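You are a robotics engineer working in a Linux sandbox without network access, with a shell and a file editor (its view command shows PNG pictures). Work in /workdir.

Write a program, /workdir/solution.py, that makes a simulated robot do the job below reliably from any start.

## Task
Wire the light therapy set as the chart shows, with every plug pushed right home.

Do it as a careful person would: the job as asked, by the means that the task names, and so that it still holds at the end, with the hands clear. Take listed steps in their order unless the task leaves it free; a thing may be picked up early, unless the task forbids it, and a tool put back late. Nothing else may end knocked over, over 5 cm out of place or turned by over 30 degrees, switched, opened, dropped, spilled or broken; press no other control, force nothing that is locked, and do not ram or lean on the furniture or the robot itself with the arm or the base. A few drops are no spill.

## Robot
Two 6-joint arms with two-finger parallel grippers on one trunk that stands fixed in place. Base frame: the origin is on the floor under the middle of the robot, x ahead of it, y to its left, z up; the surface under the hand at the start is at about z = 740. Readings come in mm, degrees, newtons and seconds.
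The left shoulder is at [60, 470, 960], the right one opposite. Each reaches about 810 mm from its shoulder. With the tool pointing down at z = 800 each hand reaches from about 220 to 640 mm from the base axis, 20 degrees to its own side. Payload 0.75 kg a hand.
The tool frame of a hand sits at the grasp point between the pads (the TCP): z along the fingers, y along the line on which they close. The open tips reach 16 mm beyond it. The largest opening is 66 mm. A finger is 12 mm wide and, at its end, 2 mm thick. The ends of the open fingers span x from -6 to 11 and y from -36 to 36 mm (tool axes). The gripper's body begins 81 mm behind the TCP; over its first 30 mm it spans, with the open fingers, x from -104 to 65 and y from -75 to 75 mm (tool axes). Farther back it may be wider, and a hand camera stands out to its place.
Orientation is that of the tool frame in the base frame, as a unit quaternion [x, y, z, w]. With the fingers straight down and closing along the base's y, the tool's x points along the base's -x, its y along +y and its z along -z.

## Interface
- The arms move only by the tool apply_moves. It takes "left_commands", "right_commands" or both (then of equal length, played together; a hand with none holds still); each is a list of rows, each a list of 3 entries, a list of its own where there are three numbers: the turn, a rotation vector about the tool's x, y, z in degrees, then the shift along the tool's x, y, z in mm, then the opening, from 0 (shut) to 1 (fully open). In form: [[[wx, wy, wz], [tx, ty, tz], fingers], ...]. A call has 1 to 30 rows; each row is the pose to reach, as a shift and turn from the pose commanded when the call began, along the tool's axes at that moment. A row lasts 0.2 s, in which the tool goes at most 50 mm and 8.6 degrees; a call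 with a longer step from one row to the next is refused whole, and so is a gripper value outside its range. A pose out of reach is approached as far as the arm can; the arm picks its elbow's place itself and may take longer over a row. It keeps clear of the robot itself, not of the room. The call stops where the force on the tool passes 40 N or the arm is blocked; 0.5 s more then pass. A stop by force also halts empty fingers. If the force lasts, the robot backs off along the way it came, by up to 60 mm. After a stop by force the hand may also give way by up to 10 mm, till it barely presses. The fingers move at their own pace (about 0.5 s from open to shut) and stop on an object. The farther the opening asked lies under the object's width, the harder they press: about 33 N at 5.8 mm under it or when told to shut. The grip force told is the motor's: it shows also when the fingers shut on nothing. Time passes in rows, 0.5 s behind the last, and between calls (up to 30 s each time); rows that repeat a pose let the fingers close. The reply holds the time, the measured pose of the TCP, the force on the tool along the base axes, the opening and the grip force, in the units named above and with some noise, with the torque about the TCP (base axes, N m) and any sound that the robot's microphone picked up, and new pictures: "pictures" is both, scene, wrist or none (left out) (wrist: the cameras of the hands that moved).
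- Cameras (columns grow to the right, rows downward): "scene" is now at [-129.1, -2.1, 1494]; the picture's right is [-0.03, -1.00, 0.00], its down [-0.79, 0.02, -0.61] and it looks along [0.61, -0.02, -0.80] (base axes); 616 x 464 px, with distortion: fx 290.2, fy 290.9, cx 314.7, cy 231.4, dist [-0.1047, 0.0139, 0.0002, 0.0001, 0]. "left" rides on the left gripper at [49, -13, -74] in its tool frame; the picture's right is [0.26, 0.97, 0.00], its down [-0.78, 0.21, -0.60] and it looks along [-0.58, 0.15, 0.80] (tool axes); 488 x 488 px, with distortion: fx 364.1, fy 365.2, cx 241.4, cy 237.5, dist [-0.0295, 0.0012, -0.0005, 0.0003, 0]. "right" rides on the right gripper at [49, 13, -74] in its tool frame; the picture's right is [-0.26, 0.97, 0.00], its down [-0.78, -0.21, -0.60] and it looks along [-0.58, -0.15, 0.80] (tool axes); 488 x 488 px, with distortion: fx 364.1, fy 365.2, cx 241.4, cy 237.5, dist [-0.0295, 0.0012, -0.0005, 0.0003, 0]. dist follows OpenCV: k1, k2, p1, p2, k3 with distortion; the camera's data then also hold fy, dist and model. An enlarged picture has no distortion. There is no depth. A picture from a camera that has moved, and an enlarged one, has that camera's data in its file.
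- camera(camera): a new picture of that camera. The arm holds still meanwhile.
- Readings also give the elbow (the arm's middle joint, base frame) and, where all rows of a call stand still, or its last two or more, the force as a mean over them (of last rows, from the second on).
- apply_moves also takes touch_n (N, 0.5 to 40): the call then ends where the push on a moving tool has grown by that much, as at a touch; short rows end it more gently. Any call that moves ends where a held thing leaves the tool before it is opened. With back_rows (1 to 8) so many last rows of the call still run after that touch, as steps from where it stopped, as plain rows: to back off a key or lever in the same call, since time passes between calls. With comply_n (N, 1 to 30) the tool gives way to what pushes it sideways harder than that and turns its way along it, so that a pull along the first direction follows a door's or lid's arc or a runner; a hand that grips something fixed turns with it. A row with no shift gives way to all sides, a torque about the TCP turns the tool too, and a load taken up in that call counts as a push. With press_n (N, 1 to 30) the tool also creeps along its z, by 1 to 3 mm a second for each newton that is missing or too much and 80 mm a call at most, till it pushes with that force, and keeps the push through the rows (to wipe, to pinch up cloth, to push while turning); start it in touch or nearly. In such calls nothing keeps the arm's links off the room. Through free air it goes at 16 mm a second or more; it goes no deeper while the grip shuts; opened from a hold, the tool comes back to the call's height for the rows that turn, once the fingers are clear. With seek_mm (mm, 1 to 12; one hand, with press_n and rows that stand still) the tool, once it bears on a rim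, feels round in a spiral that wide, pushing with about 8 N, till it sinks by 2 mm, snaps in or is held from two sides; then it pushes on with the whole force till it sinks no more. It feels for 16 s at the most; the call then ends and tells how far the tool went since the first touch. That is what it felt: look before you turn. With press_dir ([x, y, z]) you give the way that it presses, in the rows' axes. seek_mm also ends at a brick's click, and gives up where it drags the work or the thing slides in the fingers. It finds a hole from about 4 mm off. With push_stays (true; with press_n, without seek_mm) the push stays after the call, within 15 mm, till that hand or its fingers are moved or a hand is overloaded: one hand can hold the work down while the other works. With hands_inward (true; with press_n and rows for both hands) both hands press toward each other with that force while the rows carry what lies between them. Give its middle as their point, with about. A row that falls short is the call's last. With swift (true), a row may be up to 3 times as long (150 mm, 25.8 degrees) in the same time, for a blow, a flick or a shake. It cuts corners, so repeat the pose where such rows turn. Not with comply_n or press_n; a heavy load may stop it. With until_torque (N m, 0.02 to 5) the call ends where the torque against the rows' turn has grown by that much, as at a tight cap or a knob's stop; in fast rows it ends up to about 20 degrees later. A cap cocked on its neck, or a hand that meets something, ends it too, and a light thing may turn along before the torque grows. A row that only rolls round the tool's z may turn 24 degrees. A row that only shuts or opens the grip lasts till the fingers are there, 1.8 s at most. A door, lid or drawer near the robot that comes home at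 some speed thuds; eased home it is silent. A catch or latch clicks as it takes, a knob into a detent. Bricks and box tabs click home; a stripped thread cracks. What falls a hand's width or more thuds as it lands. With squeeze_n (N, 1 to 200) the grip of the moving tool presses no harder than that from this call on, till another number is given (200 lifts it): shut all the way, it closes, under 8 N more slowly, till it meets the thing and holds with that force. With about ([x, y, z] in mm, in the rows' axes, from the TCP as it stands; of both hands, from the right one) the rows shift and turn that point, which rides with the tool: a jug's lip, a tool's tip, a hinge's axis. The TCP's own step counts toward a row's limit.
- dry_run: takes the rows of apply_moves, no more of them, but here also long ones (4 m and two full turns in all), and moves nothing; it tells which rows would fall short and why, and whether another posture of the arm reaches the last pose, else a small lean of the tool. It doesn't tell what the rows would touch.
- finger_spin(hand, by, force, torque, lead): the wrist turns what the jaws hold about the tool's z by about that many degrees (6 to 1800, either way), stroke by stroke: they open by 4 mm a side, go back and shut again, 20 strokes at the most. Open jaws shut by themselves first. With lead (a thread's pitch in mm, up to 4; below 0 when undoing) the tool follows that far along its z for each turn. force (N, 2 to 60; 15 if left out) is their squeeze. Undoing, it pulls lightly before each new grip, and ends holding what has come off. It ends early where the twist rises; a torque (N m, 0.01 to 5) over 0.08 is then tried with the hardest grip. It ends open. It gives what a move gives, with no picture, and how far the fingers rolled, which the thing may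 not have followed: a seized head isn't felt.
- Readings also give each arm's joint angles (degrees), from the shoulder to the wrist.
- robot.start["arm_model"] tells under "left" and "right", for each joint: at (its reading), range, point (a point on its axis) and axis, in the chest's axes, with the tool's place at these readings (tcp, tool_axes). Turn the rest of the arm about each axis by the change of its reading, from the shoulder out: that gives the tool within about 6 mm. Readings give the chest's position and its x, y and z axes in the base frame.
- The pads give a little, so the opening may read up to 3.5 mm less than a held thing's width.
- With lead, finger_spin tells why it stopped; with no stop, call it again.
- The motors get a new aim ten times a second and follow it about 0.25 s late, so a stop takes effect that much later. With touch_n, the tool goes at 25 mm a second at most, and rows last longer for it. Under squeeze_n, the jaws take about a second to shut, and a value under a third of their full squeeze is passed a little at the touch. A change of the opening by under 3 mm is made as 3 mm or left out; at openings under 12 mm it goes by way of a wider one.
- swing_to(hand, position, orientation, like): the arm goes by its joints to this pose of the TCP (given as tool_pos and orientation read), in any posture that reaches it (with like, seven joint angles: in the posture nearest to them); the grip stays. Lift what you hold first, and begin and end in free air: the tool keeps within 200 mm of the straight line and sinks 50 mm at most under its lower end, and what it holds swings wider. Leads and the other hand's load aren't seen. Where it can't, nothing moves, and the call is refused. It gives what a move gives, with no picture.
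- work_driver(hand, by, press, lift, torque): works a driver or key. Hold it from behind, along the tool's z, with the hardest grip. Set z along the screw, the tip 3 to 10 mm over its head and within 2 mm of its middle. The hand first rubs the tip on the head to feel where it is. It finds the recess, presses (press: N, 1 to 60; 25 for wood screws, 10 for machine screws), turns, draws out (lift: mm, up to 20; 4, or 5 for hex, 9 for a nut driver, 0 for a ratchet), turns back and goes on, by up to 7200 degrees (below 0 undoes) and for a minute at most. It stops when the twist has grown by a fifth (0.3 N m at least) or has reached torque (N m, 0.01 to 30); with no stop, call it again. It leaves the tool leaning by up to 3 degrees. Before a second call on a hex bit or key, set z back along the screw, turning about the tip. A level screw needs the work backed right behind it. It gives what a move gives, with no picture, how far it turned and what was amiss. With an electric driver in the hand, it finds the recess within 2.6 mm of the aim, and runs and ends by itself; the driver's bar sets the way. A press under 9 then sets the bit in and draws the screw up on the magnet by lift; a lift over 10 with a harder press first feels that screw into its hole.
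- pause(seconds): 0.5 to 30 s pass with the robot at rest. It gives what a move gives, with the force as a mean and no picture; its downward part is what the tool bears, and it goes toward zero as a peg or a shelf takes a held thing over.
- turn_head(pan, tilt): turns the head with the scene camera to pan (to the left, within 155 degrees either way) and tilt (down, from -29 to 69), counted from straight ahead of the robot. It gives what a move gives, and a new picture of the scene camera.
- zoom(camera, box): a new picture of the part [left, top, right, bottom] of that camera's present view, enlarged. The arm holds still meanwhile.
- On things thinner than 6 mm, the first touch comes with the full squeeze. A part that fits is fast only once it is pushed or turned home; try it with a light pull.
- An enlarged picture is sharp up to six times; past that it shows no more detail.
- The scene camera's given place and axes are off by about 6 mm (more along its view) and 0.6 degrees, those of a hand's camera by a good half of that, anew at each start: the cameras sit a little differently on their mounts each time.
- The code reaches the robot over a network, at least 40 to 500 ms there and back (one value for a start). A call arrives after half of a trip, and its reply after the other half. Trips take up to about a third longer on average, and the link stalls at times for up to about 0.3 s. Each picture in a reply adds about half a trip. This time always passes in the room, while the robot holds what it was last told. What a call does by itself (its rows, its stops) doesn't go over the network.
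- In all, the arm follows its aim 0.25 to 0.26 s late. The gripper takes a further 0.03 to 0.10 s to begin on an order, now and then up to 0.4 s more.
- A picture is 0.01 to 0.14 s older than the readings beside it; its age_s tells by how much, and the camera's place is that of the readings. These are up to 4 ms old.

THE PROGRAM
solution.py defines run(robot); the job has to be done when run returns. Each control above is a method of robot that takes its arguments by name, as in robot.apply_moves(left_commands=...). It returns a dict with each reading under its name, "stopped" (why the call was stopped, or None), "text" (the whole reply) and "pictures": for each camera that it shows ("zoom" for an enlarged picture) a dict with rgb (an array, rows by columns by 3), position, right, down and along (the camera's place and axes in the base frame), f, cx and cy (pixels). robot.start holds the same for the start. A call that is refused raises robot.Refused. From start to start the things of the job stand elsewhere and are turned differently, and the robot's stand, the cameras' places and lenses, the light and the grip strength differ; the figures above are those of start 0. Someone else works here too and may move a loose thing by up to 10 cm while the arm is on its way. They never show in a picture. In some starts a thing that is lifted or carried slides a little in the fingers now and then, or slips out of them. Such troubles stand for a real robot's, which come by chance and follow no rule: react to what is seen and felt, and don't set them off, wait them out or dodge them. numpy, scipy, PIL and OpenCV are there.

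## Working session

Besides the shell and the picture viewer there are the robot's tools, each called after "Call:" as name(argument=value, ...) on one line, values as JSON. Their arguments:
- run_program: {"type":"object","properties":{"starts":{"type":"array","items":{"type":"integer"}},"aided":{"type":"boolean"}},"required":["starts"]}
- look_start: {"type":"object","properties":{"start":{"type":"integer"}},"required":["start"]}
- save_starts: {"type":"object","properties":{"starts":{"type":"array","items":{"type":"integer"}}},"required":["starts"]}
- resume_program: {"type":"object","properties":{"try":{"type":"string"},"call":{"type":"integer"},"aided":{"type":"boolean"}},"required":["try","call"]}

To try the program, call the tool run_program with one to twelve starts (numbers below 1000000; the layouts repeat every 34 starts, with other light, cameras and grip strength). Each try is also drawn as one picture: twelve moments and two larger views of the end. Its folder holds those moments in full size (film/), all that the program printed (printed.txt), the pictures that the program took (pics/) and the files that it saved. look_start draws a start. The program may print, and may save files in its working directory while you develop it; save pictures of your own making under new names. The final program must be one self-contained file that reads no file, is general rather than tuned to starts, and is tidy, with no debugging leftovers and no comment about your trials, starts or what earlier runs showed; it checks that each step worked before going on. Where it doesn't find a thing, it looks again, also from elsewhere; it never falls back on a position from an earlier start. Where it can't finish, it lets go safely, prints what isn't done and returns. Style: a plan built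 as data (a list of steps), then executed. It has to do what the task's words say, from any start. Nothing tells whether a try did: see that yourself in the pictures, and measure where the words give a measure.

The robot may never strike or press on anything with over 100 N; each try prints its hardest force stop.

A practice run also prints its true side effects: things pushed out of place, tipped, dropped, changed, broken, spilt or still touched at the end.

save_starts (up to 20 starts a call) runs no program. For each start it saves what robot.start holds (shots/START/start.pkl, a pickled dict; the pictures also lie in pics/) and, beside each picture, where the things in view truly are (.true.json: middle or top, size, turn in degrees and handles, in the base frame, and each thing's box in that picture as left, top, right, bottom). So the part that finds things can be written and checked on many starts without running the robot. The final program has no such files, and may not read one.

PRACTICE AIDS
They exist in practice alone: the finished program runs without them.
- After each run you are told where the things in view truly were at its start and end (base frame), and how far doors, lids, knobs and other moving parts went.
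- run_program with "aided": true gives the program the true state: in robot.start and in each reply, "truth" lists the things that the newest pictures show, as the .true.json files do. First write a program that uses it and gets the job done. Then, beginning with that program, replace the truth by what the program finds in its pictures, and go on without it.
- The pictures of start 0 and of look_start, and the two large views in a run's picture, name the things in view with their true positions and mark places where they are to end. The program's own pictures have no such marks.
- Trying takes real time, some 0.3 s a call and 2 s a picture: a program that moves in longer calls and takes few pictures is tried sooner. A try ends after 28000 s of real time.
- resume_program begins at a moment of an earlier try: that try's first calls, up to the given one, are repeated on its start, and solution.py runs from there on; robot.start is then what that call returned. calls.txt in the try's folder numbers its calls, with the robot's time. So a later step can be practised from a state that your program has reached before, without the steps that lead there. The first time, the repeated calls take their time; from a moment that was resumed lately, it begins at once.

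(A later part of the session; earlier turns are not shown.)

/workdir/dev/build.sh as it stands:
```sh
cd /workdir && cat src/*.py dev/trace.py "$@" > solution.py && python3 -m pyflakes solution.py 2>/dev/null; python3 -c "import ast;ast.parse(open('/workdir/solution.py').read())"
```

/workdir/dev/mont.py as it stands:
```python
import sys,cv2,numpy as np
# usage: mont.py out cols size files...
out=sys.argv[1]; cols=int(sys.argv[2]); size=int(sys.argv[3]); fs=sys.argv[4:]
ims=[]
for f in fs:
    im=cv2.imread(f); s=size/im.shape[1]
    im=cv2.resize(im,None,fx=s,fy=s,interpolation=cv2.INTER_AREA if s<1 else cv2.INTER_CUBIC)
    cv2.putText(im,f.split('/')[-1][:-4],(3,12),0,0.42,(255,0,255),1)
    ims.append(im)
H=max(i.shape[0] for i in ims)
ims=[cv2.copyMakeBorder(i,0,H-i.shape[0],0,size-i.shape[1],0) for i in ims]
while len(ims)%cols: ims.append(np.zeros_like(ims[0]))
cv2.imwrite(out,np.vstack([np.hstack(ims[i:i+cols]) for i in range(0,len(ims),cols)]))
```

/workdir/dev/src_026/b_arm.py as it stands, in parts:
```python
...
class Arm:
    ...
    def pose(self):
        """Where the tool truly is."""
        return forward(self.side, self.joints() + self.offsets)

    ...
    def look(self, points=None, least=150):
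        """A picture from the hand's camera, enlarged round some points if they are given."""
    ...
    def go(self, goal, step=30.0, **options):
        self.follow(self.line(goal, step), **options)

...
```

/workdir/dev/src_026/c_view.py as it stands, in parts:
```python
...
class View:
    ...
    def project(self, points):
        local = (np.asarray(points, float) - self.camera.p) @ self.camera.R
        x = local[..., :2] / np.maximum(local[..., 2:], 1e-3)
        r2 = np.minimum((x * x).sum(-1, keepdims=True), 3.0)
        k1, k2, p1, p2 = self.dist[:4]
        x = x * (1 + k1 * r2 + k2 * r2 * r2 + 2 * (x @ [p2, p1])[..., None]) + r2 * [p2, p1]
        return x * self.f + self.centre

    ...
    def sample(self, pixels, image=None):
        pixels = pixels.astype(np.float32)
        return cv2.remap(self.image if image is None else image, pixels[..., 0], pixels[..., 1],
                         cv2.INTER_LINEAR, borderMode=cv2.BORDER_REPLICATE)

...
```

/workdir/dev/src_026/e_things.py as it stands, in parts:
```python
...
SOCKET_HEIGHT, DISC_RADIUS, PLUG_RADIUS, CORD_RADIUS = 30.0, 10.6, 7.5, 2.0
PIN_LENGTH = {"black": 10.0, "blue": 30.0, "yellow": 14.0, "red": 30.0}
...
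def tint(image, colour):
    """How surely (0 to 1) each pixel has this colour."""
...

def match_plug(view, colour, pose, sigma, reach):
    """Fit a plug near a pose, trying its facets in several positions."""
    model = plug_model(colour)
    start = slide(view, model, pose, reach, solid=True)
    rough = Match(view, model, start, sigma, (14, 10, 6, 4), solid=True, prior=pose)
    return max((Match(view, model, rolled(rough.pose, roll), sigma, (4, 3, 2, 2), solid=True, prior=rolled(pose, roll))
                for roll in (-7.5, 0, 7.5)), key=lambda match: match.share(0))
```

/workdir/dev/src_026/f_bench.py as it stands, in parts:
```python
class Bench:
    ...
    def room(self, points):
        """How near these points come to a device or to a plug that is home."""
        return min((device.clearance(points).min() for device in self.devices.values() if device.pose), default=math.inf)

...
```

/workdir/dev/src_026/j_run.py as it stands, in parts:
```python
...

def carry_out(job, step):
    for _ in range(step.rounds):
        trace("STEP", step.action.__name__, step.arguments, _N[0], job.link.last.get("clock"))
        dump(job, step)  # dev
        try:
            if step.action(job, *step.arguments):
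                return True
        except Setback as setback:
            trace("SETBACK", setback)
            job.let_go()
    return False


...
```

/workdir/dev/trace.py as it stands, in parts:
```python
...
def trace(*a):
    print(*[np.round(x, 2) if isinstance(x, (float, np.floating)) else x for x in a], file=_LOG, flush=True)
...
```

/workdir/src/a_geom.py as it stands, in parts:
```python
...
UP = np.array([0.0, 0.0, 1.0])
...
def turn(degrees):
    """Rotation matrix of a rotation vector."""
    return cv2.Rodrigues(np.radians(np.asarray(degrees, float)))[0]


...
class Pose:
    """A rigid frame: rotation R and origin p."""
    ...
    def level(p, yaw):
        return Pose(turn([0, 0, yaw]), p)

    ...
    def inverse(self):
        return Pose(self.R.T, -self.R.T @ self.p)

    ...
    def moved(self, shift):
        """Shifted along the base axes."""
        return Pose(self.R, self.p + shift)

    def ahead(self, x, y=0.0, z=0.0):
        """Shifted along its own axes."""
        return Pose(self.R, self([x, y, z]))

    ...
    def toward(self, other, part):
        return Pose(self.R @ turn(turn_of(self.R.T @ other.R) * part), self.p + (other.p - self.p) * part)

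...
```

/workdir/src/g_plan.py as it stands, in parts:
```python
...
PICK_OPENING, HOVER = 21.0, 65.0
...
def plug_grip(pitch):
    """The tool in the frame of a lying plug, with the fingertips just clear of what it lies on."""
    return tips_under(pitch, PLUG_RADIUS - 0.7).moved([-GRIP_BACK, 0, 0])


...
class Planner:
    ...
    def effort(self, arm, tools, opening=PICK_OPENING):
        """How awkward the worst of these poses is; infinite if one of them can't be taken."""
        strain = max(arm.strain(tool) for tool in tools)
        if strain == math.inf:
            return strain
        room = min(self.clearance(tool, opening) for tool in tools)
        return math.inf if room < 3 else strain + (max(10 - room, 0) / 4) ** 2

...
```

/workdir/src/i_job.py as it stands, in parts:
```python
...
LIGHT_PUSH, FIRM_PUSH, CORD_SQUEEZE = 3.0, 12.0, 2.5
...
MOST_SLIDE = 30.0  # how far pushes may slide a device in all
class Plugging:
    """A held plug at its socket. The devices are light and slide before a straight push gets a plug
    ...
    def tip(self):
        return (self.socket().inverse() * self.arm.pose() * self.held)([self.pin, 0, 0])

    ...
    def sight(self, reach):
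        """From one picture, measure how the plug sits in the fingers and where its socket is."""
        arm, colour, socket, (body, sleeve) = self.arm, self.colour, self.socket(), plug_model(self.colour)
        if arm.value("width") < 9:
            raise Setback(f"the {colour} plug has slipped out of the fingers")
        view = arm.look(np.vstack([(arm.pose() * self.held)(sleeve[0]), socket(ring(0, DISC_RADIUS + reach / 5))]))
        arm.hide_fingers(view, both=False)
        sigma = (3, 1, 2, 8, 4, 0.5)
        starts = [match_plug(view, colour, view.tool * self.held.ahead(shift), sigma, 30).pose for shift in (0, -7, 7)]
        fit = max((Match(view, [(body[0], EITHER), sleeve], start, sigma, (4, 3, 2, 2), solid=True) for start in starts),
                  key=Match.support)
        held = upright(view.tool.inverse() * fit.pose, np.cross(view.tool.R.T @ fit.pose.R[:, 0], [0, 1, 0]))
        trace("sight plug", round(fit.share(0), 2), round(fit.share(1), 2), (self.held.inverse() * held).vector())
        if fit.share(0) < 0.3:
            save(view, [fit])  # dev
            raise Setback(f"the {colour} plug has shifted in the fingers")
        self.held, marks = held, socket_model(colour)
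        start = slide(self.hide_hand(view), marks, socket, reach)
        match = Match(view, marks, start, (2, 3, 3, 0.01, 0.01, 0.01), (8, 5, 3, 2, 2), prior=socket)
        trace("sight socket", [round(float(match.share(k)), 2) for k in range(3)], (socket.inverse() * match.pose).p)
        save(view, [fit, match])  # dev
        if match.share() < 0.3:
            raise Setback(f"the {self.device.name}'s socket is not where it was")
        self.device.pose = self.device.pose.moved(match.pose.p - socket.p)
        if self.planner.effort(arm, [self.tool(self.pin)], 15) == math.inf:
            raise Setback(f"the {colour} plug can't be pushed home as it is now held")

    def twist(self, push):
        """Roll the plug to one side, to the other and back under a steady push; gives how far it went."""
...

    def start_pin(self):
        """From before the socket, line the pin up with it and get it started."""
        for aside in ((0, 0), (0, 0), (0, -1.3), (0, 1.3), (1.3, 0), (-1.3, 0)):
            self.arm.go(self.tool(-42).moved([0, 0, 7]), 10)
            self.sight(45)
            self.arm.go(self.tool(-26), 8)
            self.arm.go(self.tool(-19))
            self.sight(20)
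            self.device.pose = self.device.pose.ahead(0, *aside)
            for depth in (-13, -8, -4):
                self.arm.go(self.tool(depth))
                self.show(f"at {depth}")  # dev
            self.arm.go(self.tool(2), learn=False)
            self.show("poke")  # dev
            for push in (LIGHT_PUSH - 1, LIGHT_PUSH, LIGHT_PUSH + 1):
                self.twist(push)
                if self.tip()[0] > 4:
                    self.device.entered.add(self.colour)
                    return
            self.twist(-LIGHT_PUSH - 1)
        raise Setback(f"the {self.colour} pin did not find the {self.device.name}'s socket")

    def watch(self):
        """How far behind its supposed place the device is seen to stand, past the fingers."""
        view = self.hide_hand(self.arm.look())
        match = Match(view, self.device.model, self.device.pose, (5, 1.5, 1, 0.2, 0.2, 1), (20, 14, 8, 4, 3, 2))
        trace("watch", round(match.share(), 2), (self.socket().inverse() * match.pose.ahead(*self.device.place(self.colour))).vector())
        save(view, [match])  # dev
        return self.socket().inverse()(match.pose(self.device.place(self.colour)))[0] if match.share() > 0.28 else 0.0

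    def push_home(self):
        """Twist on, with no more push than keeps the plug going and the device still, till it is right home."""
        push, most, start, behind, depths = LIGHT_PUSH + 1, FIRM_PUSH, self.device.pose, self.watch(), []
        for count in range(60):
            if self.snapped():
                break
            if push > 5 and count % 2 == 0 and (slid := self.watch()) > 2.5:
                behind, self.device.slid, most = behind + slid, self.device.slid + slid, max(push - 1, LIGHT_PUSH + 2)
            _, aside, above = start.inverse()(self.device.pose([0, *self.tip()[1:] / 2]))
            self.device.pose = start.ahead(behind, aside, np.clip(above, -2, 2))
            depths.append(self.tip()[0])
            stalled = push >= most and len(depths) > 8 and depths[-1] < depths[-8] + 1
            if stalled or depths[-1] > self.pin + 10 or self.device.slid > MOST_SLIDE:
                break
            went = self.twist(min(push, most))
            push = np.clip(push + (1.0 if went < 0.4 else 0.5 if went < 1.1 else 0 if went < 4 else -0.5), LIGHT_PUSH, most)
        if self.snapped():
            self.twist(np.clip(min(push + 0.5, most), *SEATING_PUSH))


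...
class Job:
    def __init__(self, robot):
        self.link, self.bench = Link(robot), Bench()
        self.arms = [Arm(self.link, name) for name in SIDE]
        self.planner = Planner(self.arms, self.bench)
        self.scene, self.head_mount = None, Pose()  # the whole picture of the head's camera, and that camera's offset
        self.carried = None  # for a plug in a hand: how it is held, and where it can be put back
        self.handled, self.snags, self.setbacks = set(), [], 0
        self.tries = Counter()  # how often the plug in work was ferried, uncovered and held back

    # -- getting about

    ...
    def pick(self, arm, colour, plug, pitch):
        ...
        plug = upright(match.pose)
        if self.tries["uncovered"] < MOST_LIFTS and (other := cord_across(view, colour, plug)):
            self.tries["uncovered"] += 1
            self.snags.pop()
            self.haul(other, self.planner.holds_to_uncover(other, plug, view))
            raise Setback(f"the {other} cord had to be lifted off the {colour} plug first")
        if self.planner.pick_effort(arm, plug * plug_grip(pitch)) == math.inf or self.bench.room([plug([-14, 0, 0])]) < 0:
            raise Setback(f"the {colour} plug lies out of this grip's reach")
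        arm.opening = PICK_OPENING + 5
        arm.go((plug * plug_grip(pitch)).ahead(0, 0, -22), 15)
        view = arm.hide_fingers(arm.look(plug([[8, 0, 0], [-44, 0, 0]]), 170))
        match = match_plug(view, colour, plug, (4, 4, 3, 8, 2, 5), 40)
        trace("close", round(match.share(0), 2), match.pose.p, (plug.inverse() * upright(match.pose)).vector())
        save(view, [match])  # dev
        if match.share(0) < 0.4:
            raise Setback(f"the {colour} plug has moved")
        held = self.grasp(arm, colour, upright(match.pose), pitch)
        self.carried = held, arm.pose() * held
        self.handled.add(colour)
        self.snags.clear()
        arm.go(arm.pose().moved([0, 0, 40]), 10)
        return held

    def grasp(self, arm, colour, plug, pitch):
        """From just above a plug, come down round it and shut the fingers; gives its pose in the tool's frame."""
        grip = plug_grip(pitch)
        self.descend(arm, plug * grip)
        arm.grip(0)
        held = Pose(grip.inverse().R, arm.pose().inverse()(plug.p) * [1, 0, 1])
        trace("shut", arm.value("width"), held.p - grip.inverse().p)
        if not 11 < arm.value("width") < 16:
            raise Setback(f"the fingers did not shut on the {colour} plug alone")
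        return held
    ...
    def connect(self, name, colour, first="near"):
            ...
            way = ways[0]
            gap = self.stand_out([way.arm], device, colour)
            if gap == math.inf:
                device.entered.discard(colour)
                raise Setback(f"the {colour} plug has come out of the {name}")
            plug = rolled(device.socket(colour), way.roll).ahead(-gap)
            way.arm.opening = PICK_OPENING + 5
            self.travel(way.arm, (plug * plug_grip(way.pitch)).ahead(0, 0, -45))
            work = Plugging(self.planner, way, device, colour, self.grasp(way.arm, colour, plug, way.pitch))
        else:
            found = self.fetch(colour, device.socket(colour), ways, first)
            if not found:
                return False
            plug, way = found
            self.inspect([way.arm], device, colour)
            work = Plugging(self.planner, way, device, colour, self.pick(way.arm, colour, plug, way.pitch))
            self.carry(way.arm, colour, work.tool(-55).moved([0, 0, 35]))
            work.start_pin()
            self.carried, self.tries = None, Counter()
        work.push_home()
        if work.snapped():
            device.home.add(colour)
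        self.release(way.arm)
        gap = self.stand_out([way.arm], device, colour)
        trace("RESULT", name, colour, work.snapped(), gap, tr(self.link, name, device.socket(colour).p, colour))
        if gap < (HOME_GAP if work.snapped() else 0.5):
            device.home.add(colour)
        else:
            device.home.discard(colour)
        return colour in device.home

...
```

View /workdir/dev/m.png

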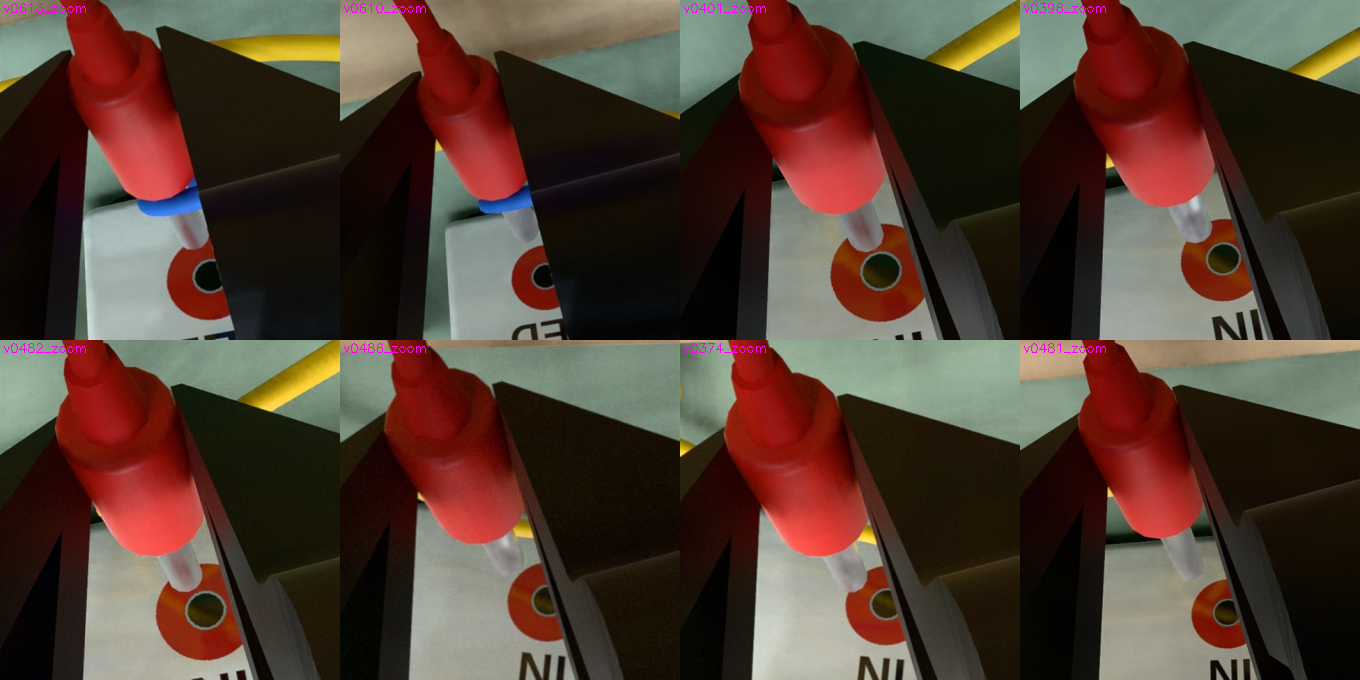

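View /workdir/dev/m2.png

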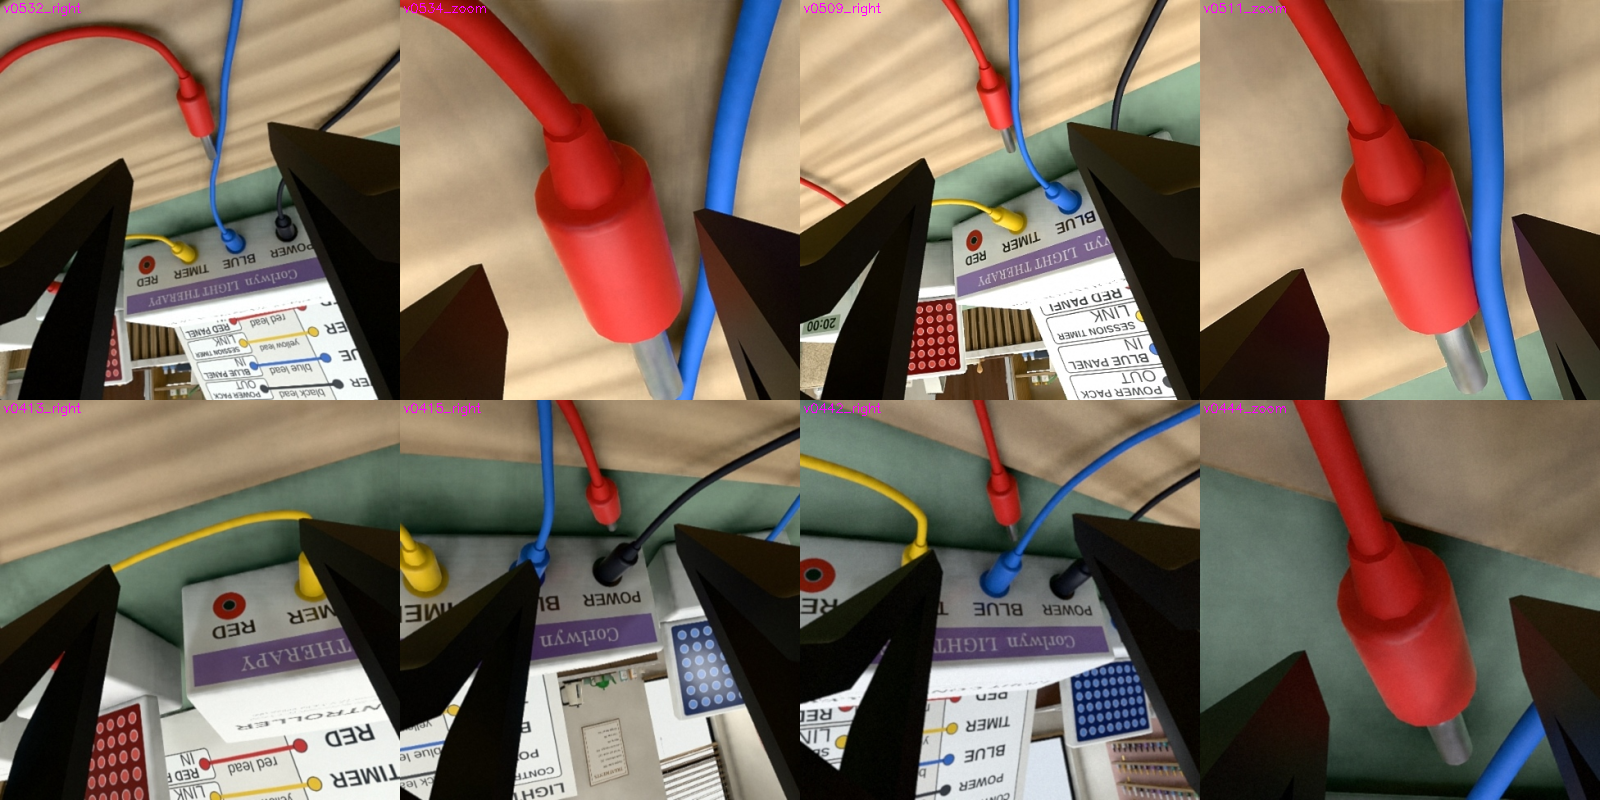

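```bash
cd /workdir && grep -c "RESULT.*False" runs/01[89]*/trace.txt runs/02[368]*/trace.txt | grep -v ":0"; python3 - <<'E'
p='src/e_things.py'; s=open(p).read()
s=s.replace('''def match_plug(''','''def cord_over_pin(view, colour, plug, heights=(6,)):
    """Whether another lead's coloured cord crosses a plug's pin at one of these heights above it."""
    patches = [[(x, y, z) for x in range(int(PIN_LENGTH[colour]) + 4) for y in range(-8, 9, 2)] for z in heights]
    seen = view.sample(view.project(plug(patches)))
    vivid = np.ptp(seen, axis=-1) > 60
    return any((tint(seen, other) * vivid).sum(1).max() > 14 for other in PIN_LENGTH if other not in (colour, "black"))


def match_plug(''')
open(p,'w').write(s)

p='src/i_job.py'; s=open(p).read()
s=s.replace('''        """From one picture, measure how the plug sits in the fingers and where its socket is."""''',
'''        """From one picture, measure how the plug sits in the fingers and where its socket is; gives the picture."""''')
s=s.replace('''can't be pushed home as it is now held")
''','''can't be pushed home as it is now held")
        return view
''')
s=s.replace('''    def start_pin(self):
''','''    def shed(self):
        """Draw back and up with the pin pointing down, so that a cord that hangs on it slides off."""
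        start, socket = self.tool(-55).moved([0, 0, 25]), self.socket()
        place = socket([-self.pin - 110, 0, 65])
        tools = [Pose.level(place, socket.yaw + yaw) * Pose(turn([0, tilt, 0])) * self.held.inverse()
                 for tilt in (70, 55, 40, 25) for yaw in (-30 * self.arm.side, 0, 30 * self.arm.side)]
        tipped = next((tool for tool in tools if self.planner.effort(self.arm, [start.toward(tool, 0.5), tool], 15) < 6), start)
        trace("shed", tipped.p, np.degrees(np.arcsin((tipped * self.held).R[2, 0])), (tipped * self.held).yaw)
        for tool in (start, tipped, start):
            self.arm.go(tool, 15, learn=False)
            self.arm.look()  # dev

    def approach(self):
        """Bring the pin close before its socket, with no other cord on it that would be caught in the gap."""
        for sheds in range(3):
            self.arm.go(self.tool(-42).moved([0, 0, 7]), 10)
            view = self.sight(45)
            if sheds == 2 or not cord_over_pin(view, self.colour, view.tool * self.held):
                break
            self.shed()
        self.arm.go(self.tool(-26), 8)
        self.arm.go(self.tool(-19))
        self.sight(20)

    def start_pin(self):
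''')
s=s.replace('''            self.arm.go(self.tool(-42).moved([0, 0, 7]), 10)
            self.sight(45)
            self.arm.go(self.tool(-26), 8)
            self.arm.go(self.tool(-19))
            self.sight(20)
''','''            self.approach()
''')
s=s.replace('''    def watch(self):
''','''    def start_afresh(self):
        """Twist out a plug that something keeps from going home, shed what is on its pin and start it anew."""
        for pull in np.linspace(LIGHT_PUSH + 1, LIGHT_PUSH + 3, 16):
            self.twist(-pull)
            if self.tip()[0] < -2:
                self.device.entered.discard(self.colour)
                self.arm.go(self.tool(-25), 10, learn=False)
                self.shed()
                self.start_pin()
                return

    def watch(self):
''')
s=s.replace('''                behind, self.device.slid, most = behind + slid, self.device.slid + slid, max(push - 1, LIGHT_PUSH + 2)
''','''                behind, most = behind + slid, max(push - 1, LIGHT_PUSH + 2)
''')
s=s.replace("or self.device.slid > MOST_SLIDE","or self.device.slid + behind > MOST_SLIDE")
s=s.replace('''        arm.opening = PICK_OPENING + 5
        arm.go((plug * plug_grip(pitch)).ahead(0, 0, -22), 15)
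''','''        over_pin = plug([(x, 0, z) for x in range(0, int(PIN_LENGTH[colour]) + 1, 5) for z in (15, 25)])
        roofed = self.bench.room(over_pin) < 8 or cord_over_pin(view, colour, plug, (0, 10, 20))
        arm.opening = PICK_OPENING + 5
        arm.go((plug * plug_grip(pitch)).ahead(0, 0, -22), 15)
''')
s=s.replace('''        self.snags.clear()
        arm.go(arm.pose().moved([0, 0, 40]), 10)
        return held
''','''        self.snags.clear()
        self.lift(arm, -plug.R[:, 0] * (PIN_LENGTH[colour] + 15) * roofed)
        return held

    def lift(self, arm, back):
        """Raise a plug. One whose pin lies under something is first drawn back, as far as the hand can go."""
        start = arm.pose()
        back = next((part * back for part in (1, 0.7, 0.4)
                     if self.planner.effort(arm, [start.moved(part * back + 11 * UP)], 15) < math.inf), 0 * back)
        trace("lift", back)
        for shift in (11 * UP, back + 11 * UP) * int(back.any()) + (back + 40 * UP,):
            arm.go(start.moved(shift), 10, learn=False)
''')
s=s.replace('''            work = Plugging(self.planner, way, device, colour, self.grasp(way.arm, colour, plug, way.pitch))
''','''            work = Plugging(self.planner, way, device, colour, self.grasp(way.arm, colour, plug, way.pitch))
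            if gap < 3 * CORD_RADIUS and self.tries["pushed"] >= 2:
                self.tries["pushed"] = 0
                work.start_afresh()
''')
s=s.replace('''            self.carried, self.tries = None, Counter()
        work.push_home()
''','''            self.carried = None
        before = device.pose
        self.tries["pushed"] += 1
        work.push_home()
''')
s=s.replace('''        trace("RESULT"''','''        device.slid += before.inverse()(device.pose.p)[0]
        trace("RESULT"''')
s=s.replace("# how often the plug in work was ferried, uncovered and held back","# how often, in this step, the plug was ferried, uncovered, held back and pushed")
open(p,'w').write(s)
p='src/j_run.py'; s=open(p).read()
s=s.replace('''def carry_out(job, step):
''','''def carry_out(job, step):
    job.tries.clear()
''')
open(p,'w').write(s)
E
cat > dev/exp7.py <<'E'

def cord_over_pin(*a): return False
E
python3 dev/resume.py 028_start100 584 '[s for s in plan if s.action is Job.connect and s.arguments[:2]==("controller","red")]+plan[-1:]' dev/exp7.py; python3 dev/names.py
```

```text
runs/018_start33/trace.txt:1
runs/018_start9/trace.txt:1
runs/019_start19/trace.txt:1
runs/028_start100/trace.txt:8
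Traceback (most recent call last):
  File "/workdir/dev/names.py", line 2, in <module>
    src=open(sys.argv[1]).read(); t=ast.parse(src)
             ~~~~~~~~^^^
IndexError: list index out of range
```

Call:
resume_program(try="028_start100", call=584, aided=true)

```text
start 100: the program ran to its end; ended at 1378 s after 212 calls; force stops 0; side effects: none; picture: runs/029_start100/film.png
truly, at the start (base frame, mm): red lead middle [322.0, 101.0, 752.0]; red plug middle [302.0, -43.0, 756.0], turned -55.0 degrees; red plug middle [343.0, -42.0, 756.0], turned -5.0 degrees; yellow lead middle [324.0, -286.0, 752.0]; yellow plug middle [302.0, -151.0, 756.0], turned -174.0 degrees; yellow plug middle [344.0, -150.0, 756.0], turned -166.0 degrees; black lead middle [406.0, 102.0, 752.0]; black plug middle [386.0, -32.0, 756.0], turned -30.0 degrees; black plug middle [428.0, -31.0, 756.0], turned -92.0 degrees; blue lead middle [408.0, -286.0, 752.0]; blue plug middle [386.0, -142.0, 756.0], turned -5.0 degrees; blue plug middle [428.0, -142.0, 756.0], turned -172.0 degrees; session timer middle [602.0, -445.0, 782.0], turned -96.0 degrees; red light panel middle [593.0, -302.0, 813.0], turned -96.0 degrees; blue light panel middle [562.0, 116.0, 813.0], turned -82.0 degrees; lead board middle [365.0, -92.0, 744.0], turned -90.0 degrees
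truly, at the end (base frame, mm): red lead middle [400.0, -250.0, 756.0]; red plug middle [547.0, -298.0, 770.0], turned -93.0 degrees; red plug middle [534.0, -180.0, 770.0], turned -87.0 degrees; yellow lead middle [479.0, -305.0, 759.0]; yellow plug middle [524.0, -128.0, 770.0], turned -88.0 degrees; yellow plug middle [549.0, -439.0, 770.0], turned -98.0 degrees; black lead middle [397.0, 114.0, 758.0]; black plug middle [517.0, -24.0, 770.0], turned 89.0 degrees; black plug middle [506.0, 252.0, 770.0], turned 4.0 degrees; blue lead middle [451.0, -64.0, 763.0]; blue plug middle [516.0, 110.0, 770.0], turned 99.0 degrees; blue plug middle [530.0, -76.0, 770.0], turned -89.0 degrees; power pack middle [566.0, 275.0, 771.0], turned -69.0 degrees; lead board middle [377.0, -102.0, 744.0], turned -92.0 degrees; red light panel middle [593.0, -302.0, 813.0], turned -96.0 degrees
Not done: find the devices; calibrate the arms; black plug home in the power pack; black plug home in the controller; blue plug home in the blue panel; blue plug home in the controller; yellow plug home in the controller; yellow plug home in the timer; red plug home in the red panel
```

```bash
cd /workdir; grep -v "leads\| at -\|candidate\|^survey\|^down\|^watch\|\[s0\|^carry\|F=12\|F=[3-9]\|F=1[01]" runs/029_start100/trace.txt | cut -c1-150; ls runs/029_start100 | grep "^v01[3-9]\|^v02" | tr '\n' ' '
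```

```text
STEP connect ('controller', 'red', 'near') 0 902.9
way 0.73 right 20 0 [414.79 -73.17 756.5 ] 39.86 least 0.73
inspect controller 0.91 [ 0.32 -0.57 -0.04  0.04 -0.12 -0.09] [530.7  -90.42 739.96]
hover [0.81, 0.27, 0.81, 0.8] [0.8, 0.32, 0.81, 0.79] [421.14 -65.25 754.34] [ 9.95  2.01 -2.16  0.03 -0.71  4.88]
close 0.76 [419.92 -65.95 756.52] [-1.33  0.37  2.2  -0.    0.6  -0.3 ]
shut 13.3 [ 1.12  0.   -0.03]
lift [-0. -0. -0.]
sight plug 0.76 0.56 [ 5.63 -0.49  0.19 -0.   -0.41  0.45]
sight socket [0.95, 0.91, 0.95] [0.09 0.27 0.22]
sight plug 0.76 0.65 [ 0.02 -0.03  0.03 -0.   -0.35  0.06]
sight socket [0.94, 0.74, 0.92] [-0.31 -0.25  0.03]
#34 poke tip [1.15 0.98 0.27] tilt [0.11 0.  ] F [-9. -5.  4.] [('red plug', [496, -177, 770]), ('light cont', [590, -100, 782])]
#35 F=2.0 16 -16 tip [4.   0.13 0.41] tilt [0.32 0.35] F [ 8.  9. -6.] [('red plug', [499, -178, 770]), ('light cont', [590, -100, 782])]
inspect controller 0.76 [-1.93 -0.94  0.59 -0.    0.12  0.8 ] [531.94 -90.49 739.7 ]
  gap 0.88 1.0 [-2.93  0.34 -0.2   0.   -0.33 -0.3 ]
RESULT controller red False 2.93 [('red plug', [525, -178, 770]), ('light cont', [592, -100, 782])]
STEP connect ('controller', 'red', 'near') 92 1106.4
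inspect controller 0.75 [ 0.07 -0.13 -0.38  0.06  0.06  0.02] [532.13 -90.63 739.62]
  gap 0.89 1.0 [-2.75  0.33 -0.27  0.   -0.49 -0.34]
shut 13.6 [-0.36 -0.   -0.48]
inspect controller 0.74 [ 2.72 -1.7   1.81 -0.02 -0.02  1.34] [534.88 -91.69 739.85]
  gap 0.89 1.0 [-2.7   0.19 -0.27  0.   -0.42 -0.2 ]
RESULT controller red False 2.7 [('red plug', [530, -180, 770]), ('light cont', [595, -100, 782])]
STEP connect ('controller', 'red', 'near') 158 1262.8
inspect controller 0.79 [-0.18 -0.1  -0.34  0.07  0.05  0.06] [534.91 -91.63 739.66]
  gap 0.87 1.0 [-2.9   0.18 -0.19  0.   -0.29 -0.31]
shut 13.6 [-0.28 -0.   -0.39]
#170 F=-4.0 16 -16 tip [23.83  0.59 -0.05] tilt [0.14 0.01] F [12.  6. -5.] [('red plug', [527, -180, 770]), ('light cont', [595, -100, 782])]
#171 F=-4.133333333333334 16 -16 tip [20.9   0.49  0.27] tilt [-0.28 -0.31] F [11.  7. -4.] [('red plug', [524, -180, 770]), ('light cont', [595, -100
#172 F=-4.266666666666667 16 -16 tip [14.86  0.41 -1.36] tilt [-0.27 -0.71] F [ 9.  6. -4.] [('red plug', [518, -180, 769]), ('light cont', [595, -100
#173 F=-4.4 16 -16 tip [ 5.99  0.49 -3.31] tilt [-0.34 -0.87] F [ 8.  5. -4.] [('red plug', [509, -180, 768]), ('light cont', [595, -100, 782])]
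#174 F=-4.533333333333333 16 -16 tip [-5.53  5.63 -5.71] tilt [ 0.12 -1.27] F [ 7.  7. -5.] [('red plug', [497, -176, 766]), ('light cont', [595, -100
shed [ 401.36 -177.49  858.58] -70.0 3.26
sight plug 0.77 0.55 [ 0.05 -0.73  1.97  0.01 -3.79 -0.41]
sight socket [0.96, 0.88, 0.97] [0.31 0.16 0.65]
sight plug 0.76 0.68 [-0.06  0.03  0.04  0.   -0.01  0.01]
sight socket [0.94, 0.71, 0.93] [-0.15  0.09  0.08]
#190 poke tip [2.24 0.01 0.23] tilt [-0.09  0.05] F [-8. -5.  2.] [('red plug', [505, -181, 770]), ('light cont', [595, -100, 782])]
#191 F=2.0 16 -16 tip [ 5.18 -0.65  0.99] tilt [0.3  0.28] F [ 9.  9. -6.] [('red plug', [508, -181, 770]), ('light cont', [595, -100, 782])]
  #203 apply_moves None ['heard: snap']
inspect controller 0.83 [-0.1  -0.23 -2.    0.09 -0.01  0.11] [534.84 -91.57 739.77]
  gap 0.79 1.0 [ 1.49 -0.08  0.09  0.    0.12  0.32]
RESULT controller red True -1.49 [('red plug', [534, -180, 770]), ('light cont', [595, -100, 782])]
STEP withdraw () 209 1374.7
v0131_right.jpg v0134_right.jpg v0137_right.jpg v0140_right.jpg v0143_right.jpg v0146_right.jpg v0149_right.jpg v0152_right.jpg v0158_right.jpg v0160_zoom.jpg v0161_zoom.jpg v0162_zoom.jpg v0164_right.jpg v0177_right.jpg v0179_right.jpg v0181_right.jpg v0183_zoom.jpg v0186_zoom.jpg v0192_right.jpg v0209_right.jpg 
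```

```bash
cd /workdir; python3 dev/mont.py dev/m.png 3 400 runs/029_start100/v0{164,177,179,181,183,209}*; python3 dev/resume.py 028_start100 584 '[s for s in plan if s.action is Job.connect and s.arguments[:2]==("controller","red")]+plan[-1:]'
```

```text
(no output)
```

View /workdir/dev/m.png

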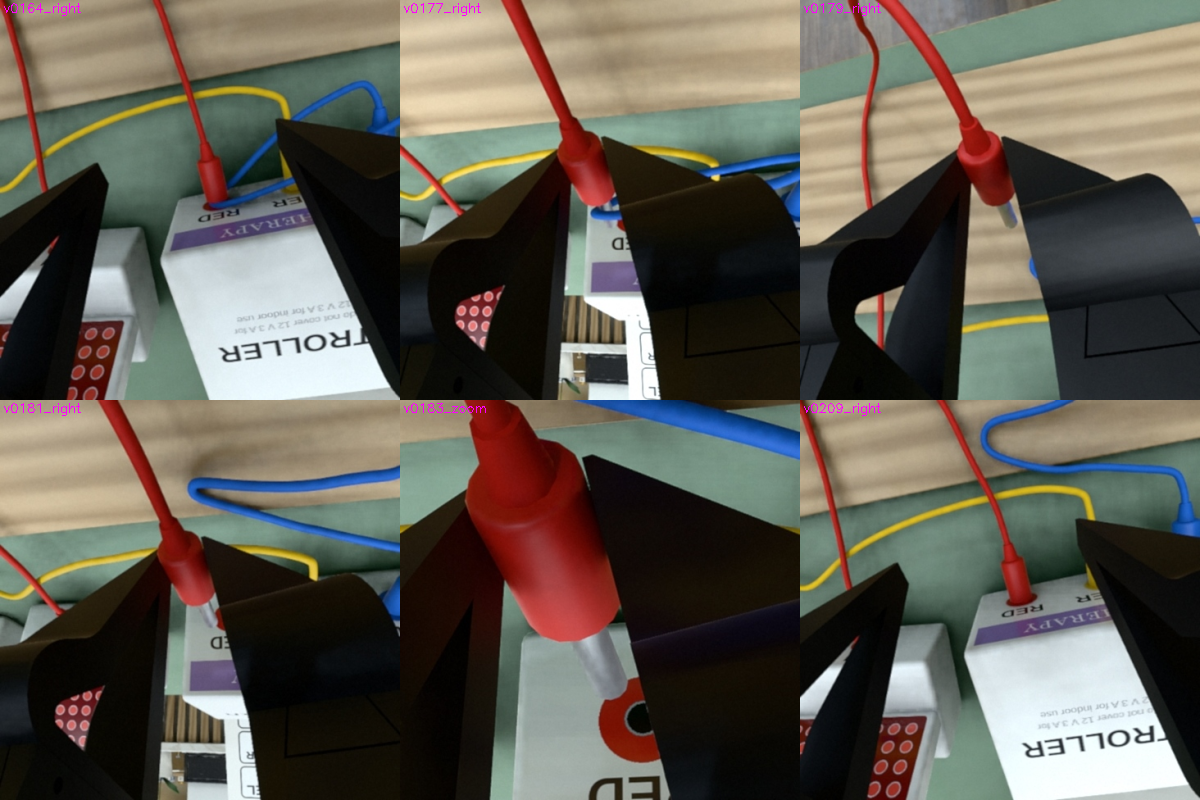

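Call:
resume_program(try="028_start100", call=584, aided=true)

```text
start 100: the program ran to its end; ended at 1007 s after 59 calls; force stops 0; side effects: none; picture: runs/030_start100/film.png
truly, at the start (base frame, mm): red lead middle [322.0, 101.0, 752.0]; red plug middle [302.0, -43.0, 756.0], turned -55.0 degrees; red plug middle [343.0, -42.0, 756.0], turned -5.0 degrees; yellow lead middle [324.0, -286.0, 752.0]; yellow plug middle [302.0, -151.0, 756.0], turned -174.0 degrees; yellow plug middle [344.0, -150.0, 756.0], turned -166.0 degrees; black lead middle [406.0, 102.0, 752.0]; black plug middle [386.0, -32.0, 756.0], turned -30.0 degrees; black plug middle [428.0, -31.0, 756.0], turned -92.0 degrees; blue lead middle [408.0, -286.0, 752.0]; blue plug middle [386.0, -142.0, 756.0], turned -5.0 degrees; blue plug middle [428.0, -142.0, 756.0], turned -172.0 degrees; session timer middle [602.0, -445.0, 782.0], turned -96.0 degrees; red light panel middle [593.0, -302.0, 813.0], turned -96.0 degrees; blue light panel middle [562.0, 116.0, 813.0], turned -82.0 degrees; lead board middle [365.0, -92.0, 744.0], turned -90.0 degrees
truly, at the end (base frame, mm): red lead middle [396.0, -245.0, 757.0]; red plug middle [547.0, -298.0, 770.0], turned -93.0 degrees; red plug middle [526.0, -178.0, 770.0], turned -90.0 degrees; yellow lead middle [476.0, -302.0, 759.0]; yellow plug middle [518.0, -126.0, 770.0], turned -91.0 degrees; yellow plug middle [549.0, -439.0, 770.0], turned -98.0 degrees; black lead middle [396.0, 115.0, 759.0]; black plug middle [516.0, -22.0, 770.0], turned 88.0 degrees; black plug middle [506.0, 252.0, 770.0], turned 5.0 degrees; blue lead middle [387.0, -2.0, 761.0]; blue plug middle [516.0, 110.0, 770.0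], turned 98.0 degrees; blue plug middle [526.0, -74.0, 770.0], turned -91.0 degrees; power pack middle [566.0, 275.0, 771.0], turned -69.0 degrees; lead board middle [377.0, -102.0, 744.0], turned -92.0 degrees; red light panel middle [593.0, -302.0, 813.0], turned -96.0 degrees
Not done: find the devices; calibrate the arms; black plug home in the power pack; black plug home in the controller; blue plug home in the blue panel; blue plug home in the controller; yellow plug home in the controller; yellow plug home in the timer; red plug home in the red panel
```

```bash
cd /workdir && grep "^lift\|^shed\|RESULT\|SETB" runs/030_start100/trace.txt | cut -c1-120; sh dev/build.sh; python3 dev/names.py solution.py; cp -r src dev/src_031
```

```text
lift [-31.9  -31.72  -1.07]
RESULT controller red True -1.51 [('red plug', [526, -178, 770]), ('light cont', [590, -100, 782])]
undefined set()
unused {'run'} set()
foreign attrs ['Refused', 'T', '__name__', '_replace', 'action', 'all', 'any', 'append', 'argmax', 'arguments', 'as_matrix', 'as_quat', 'as_rotvec', 'astype', 'cholesky', 'clear', 'copy', 'discard', 'from_matrix', 'from_quat', 'get', 'inv', 'items', 'join', 'max', 'mean', 'min', 'pitch', 'pop', 'product', 'ravel', 'reshape', 'round', 'rounds', 'split', 'splitlines', 'start', 'startswith', 'sum', 'suppress', 'svd', 'tolist', 'update', 'vital', 'x']
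```

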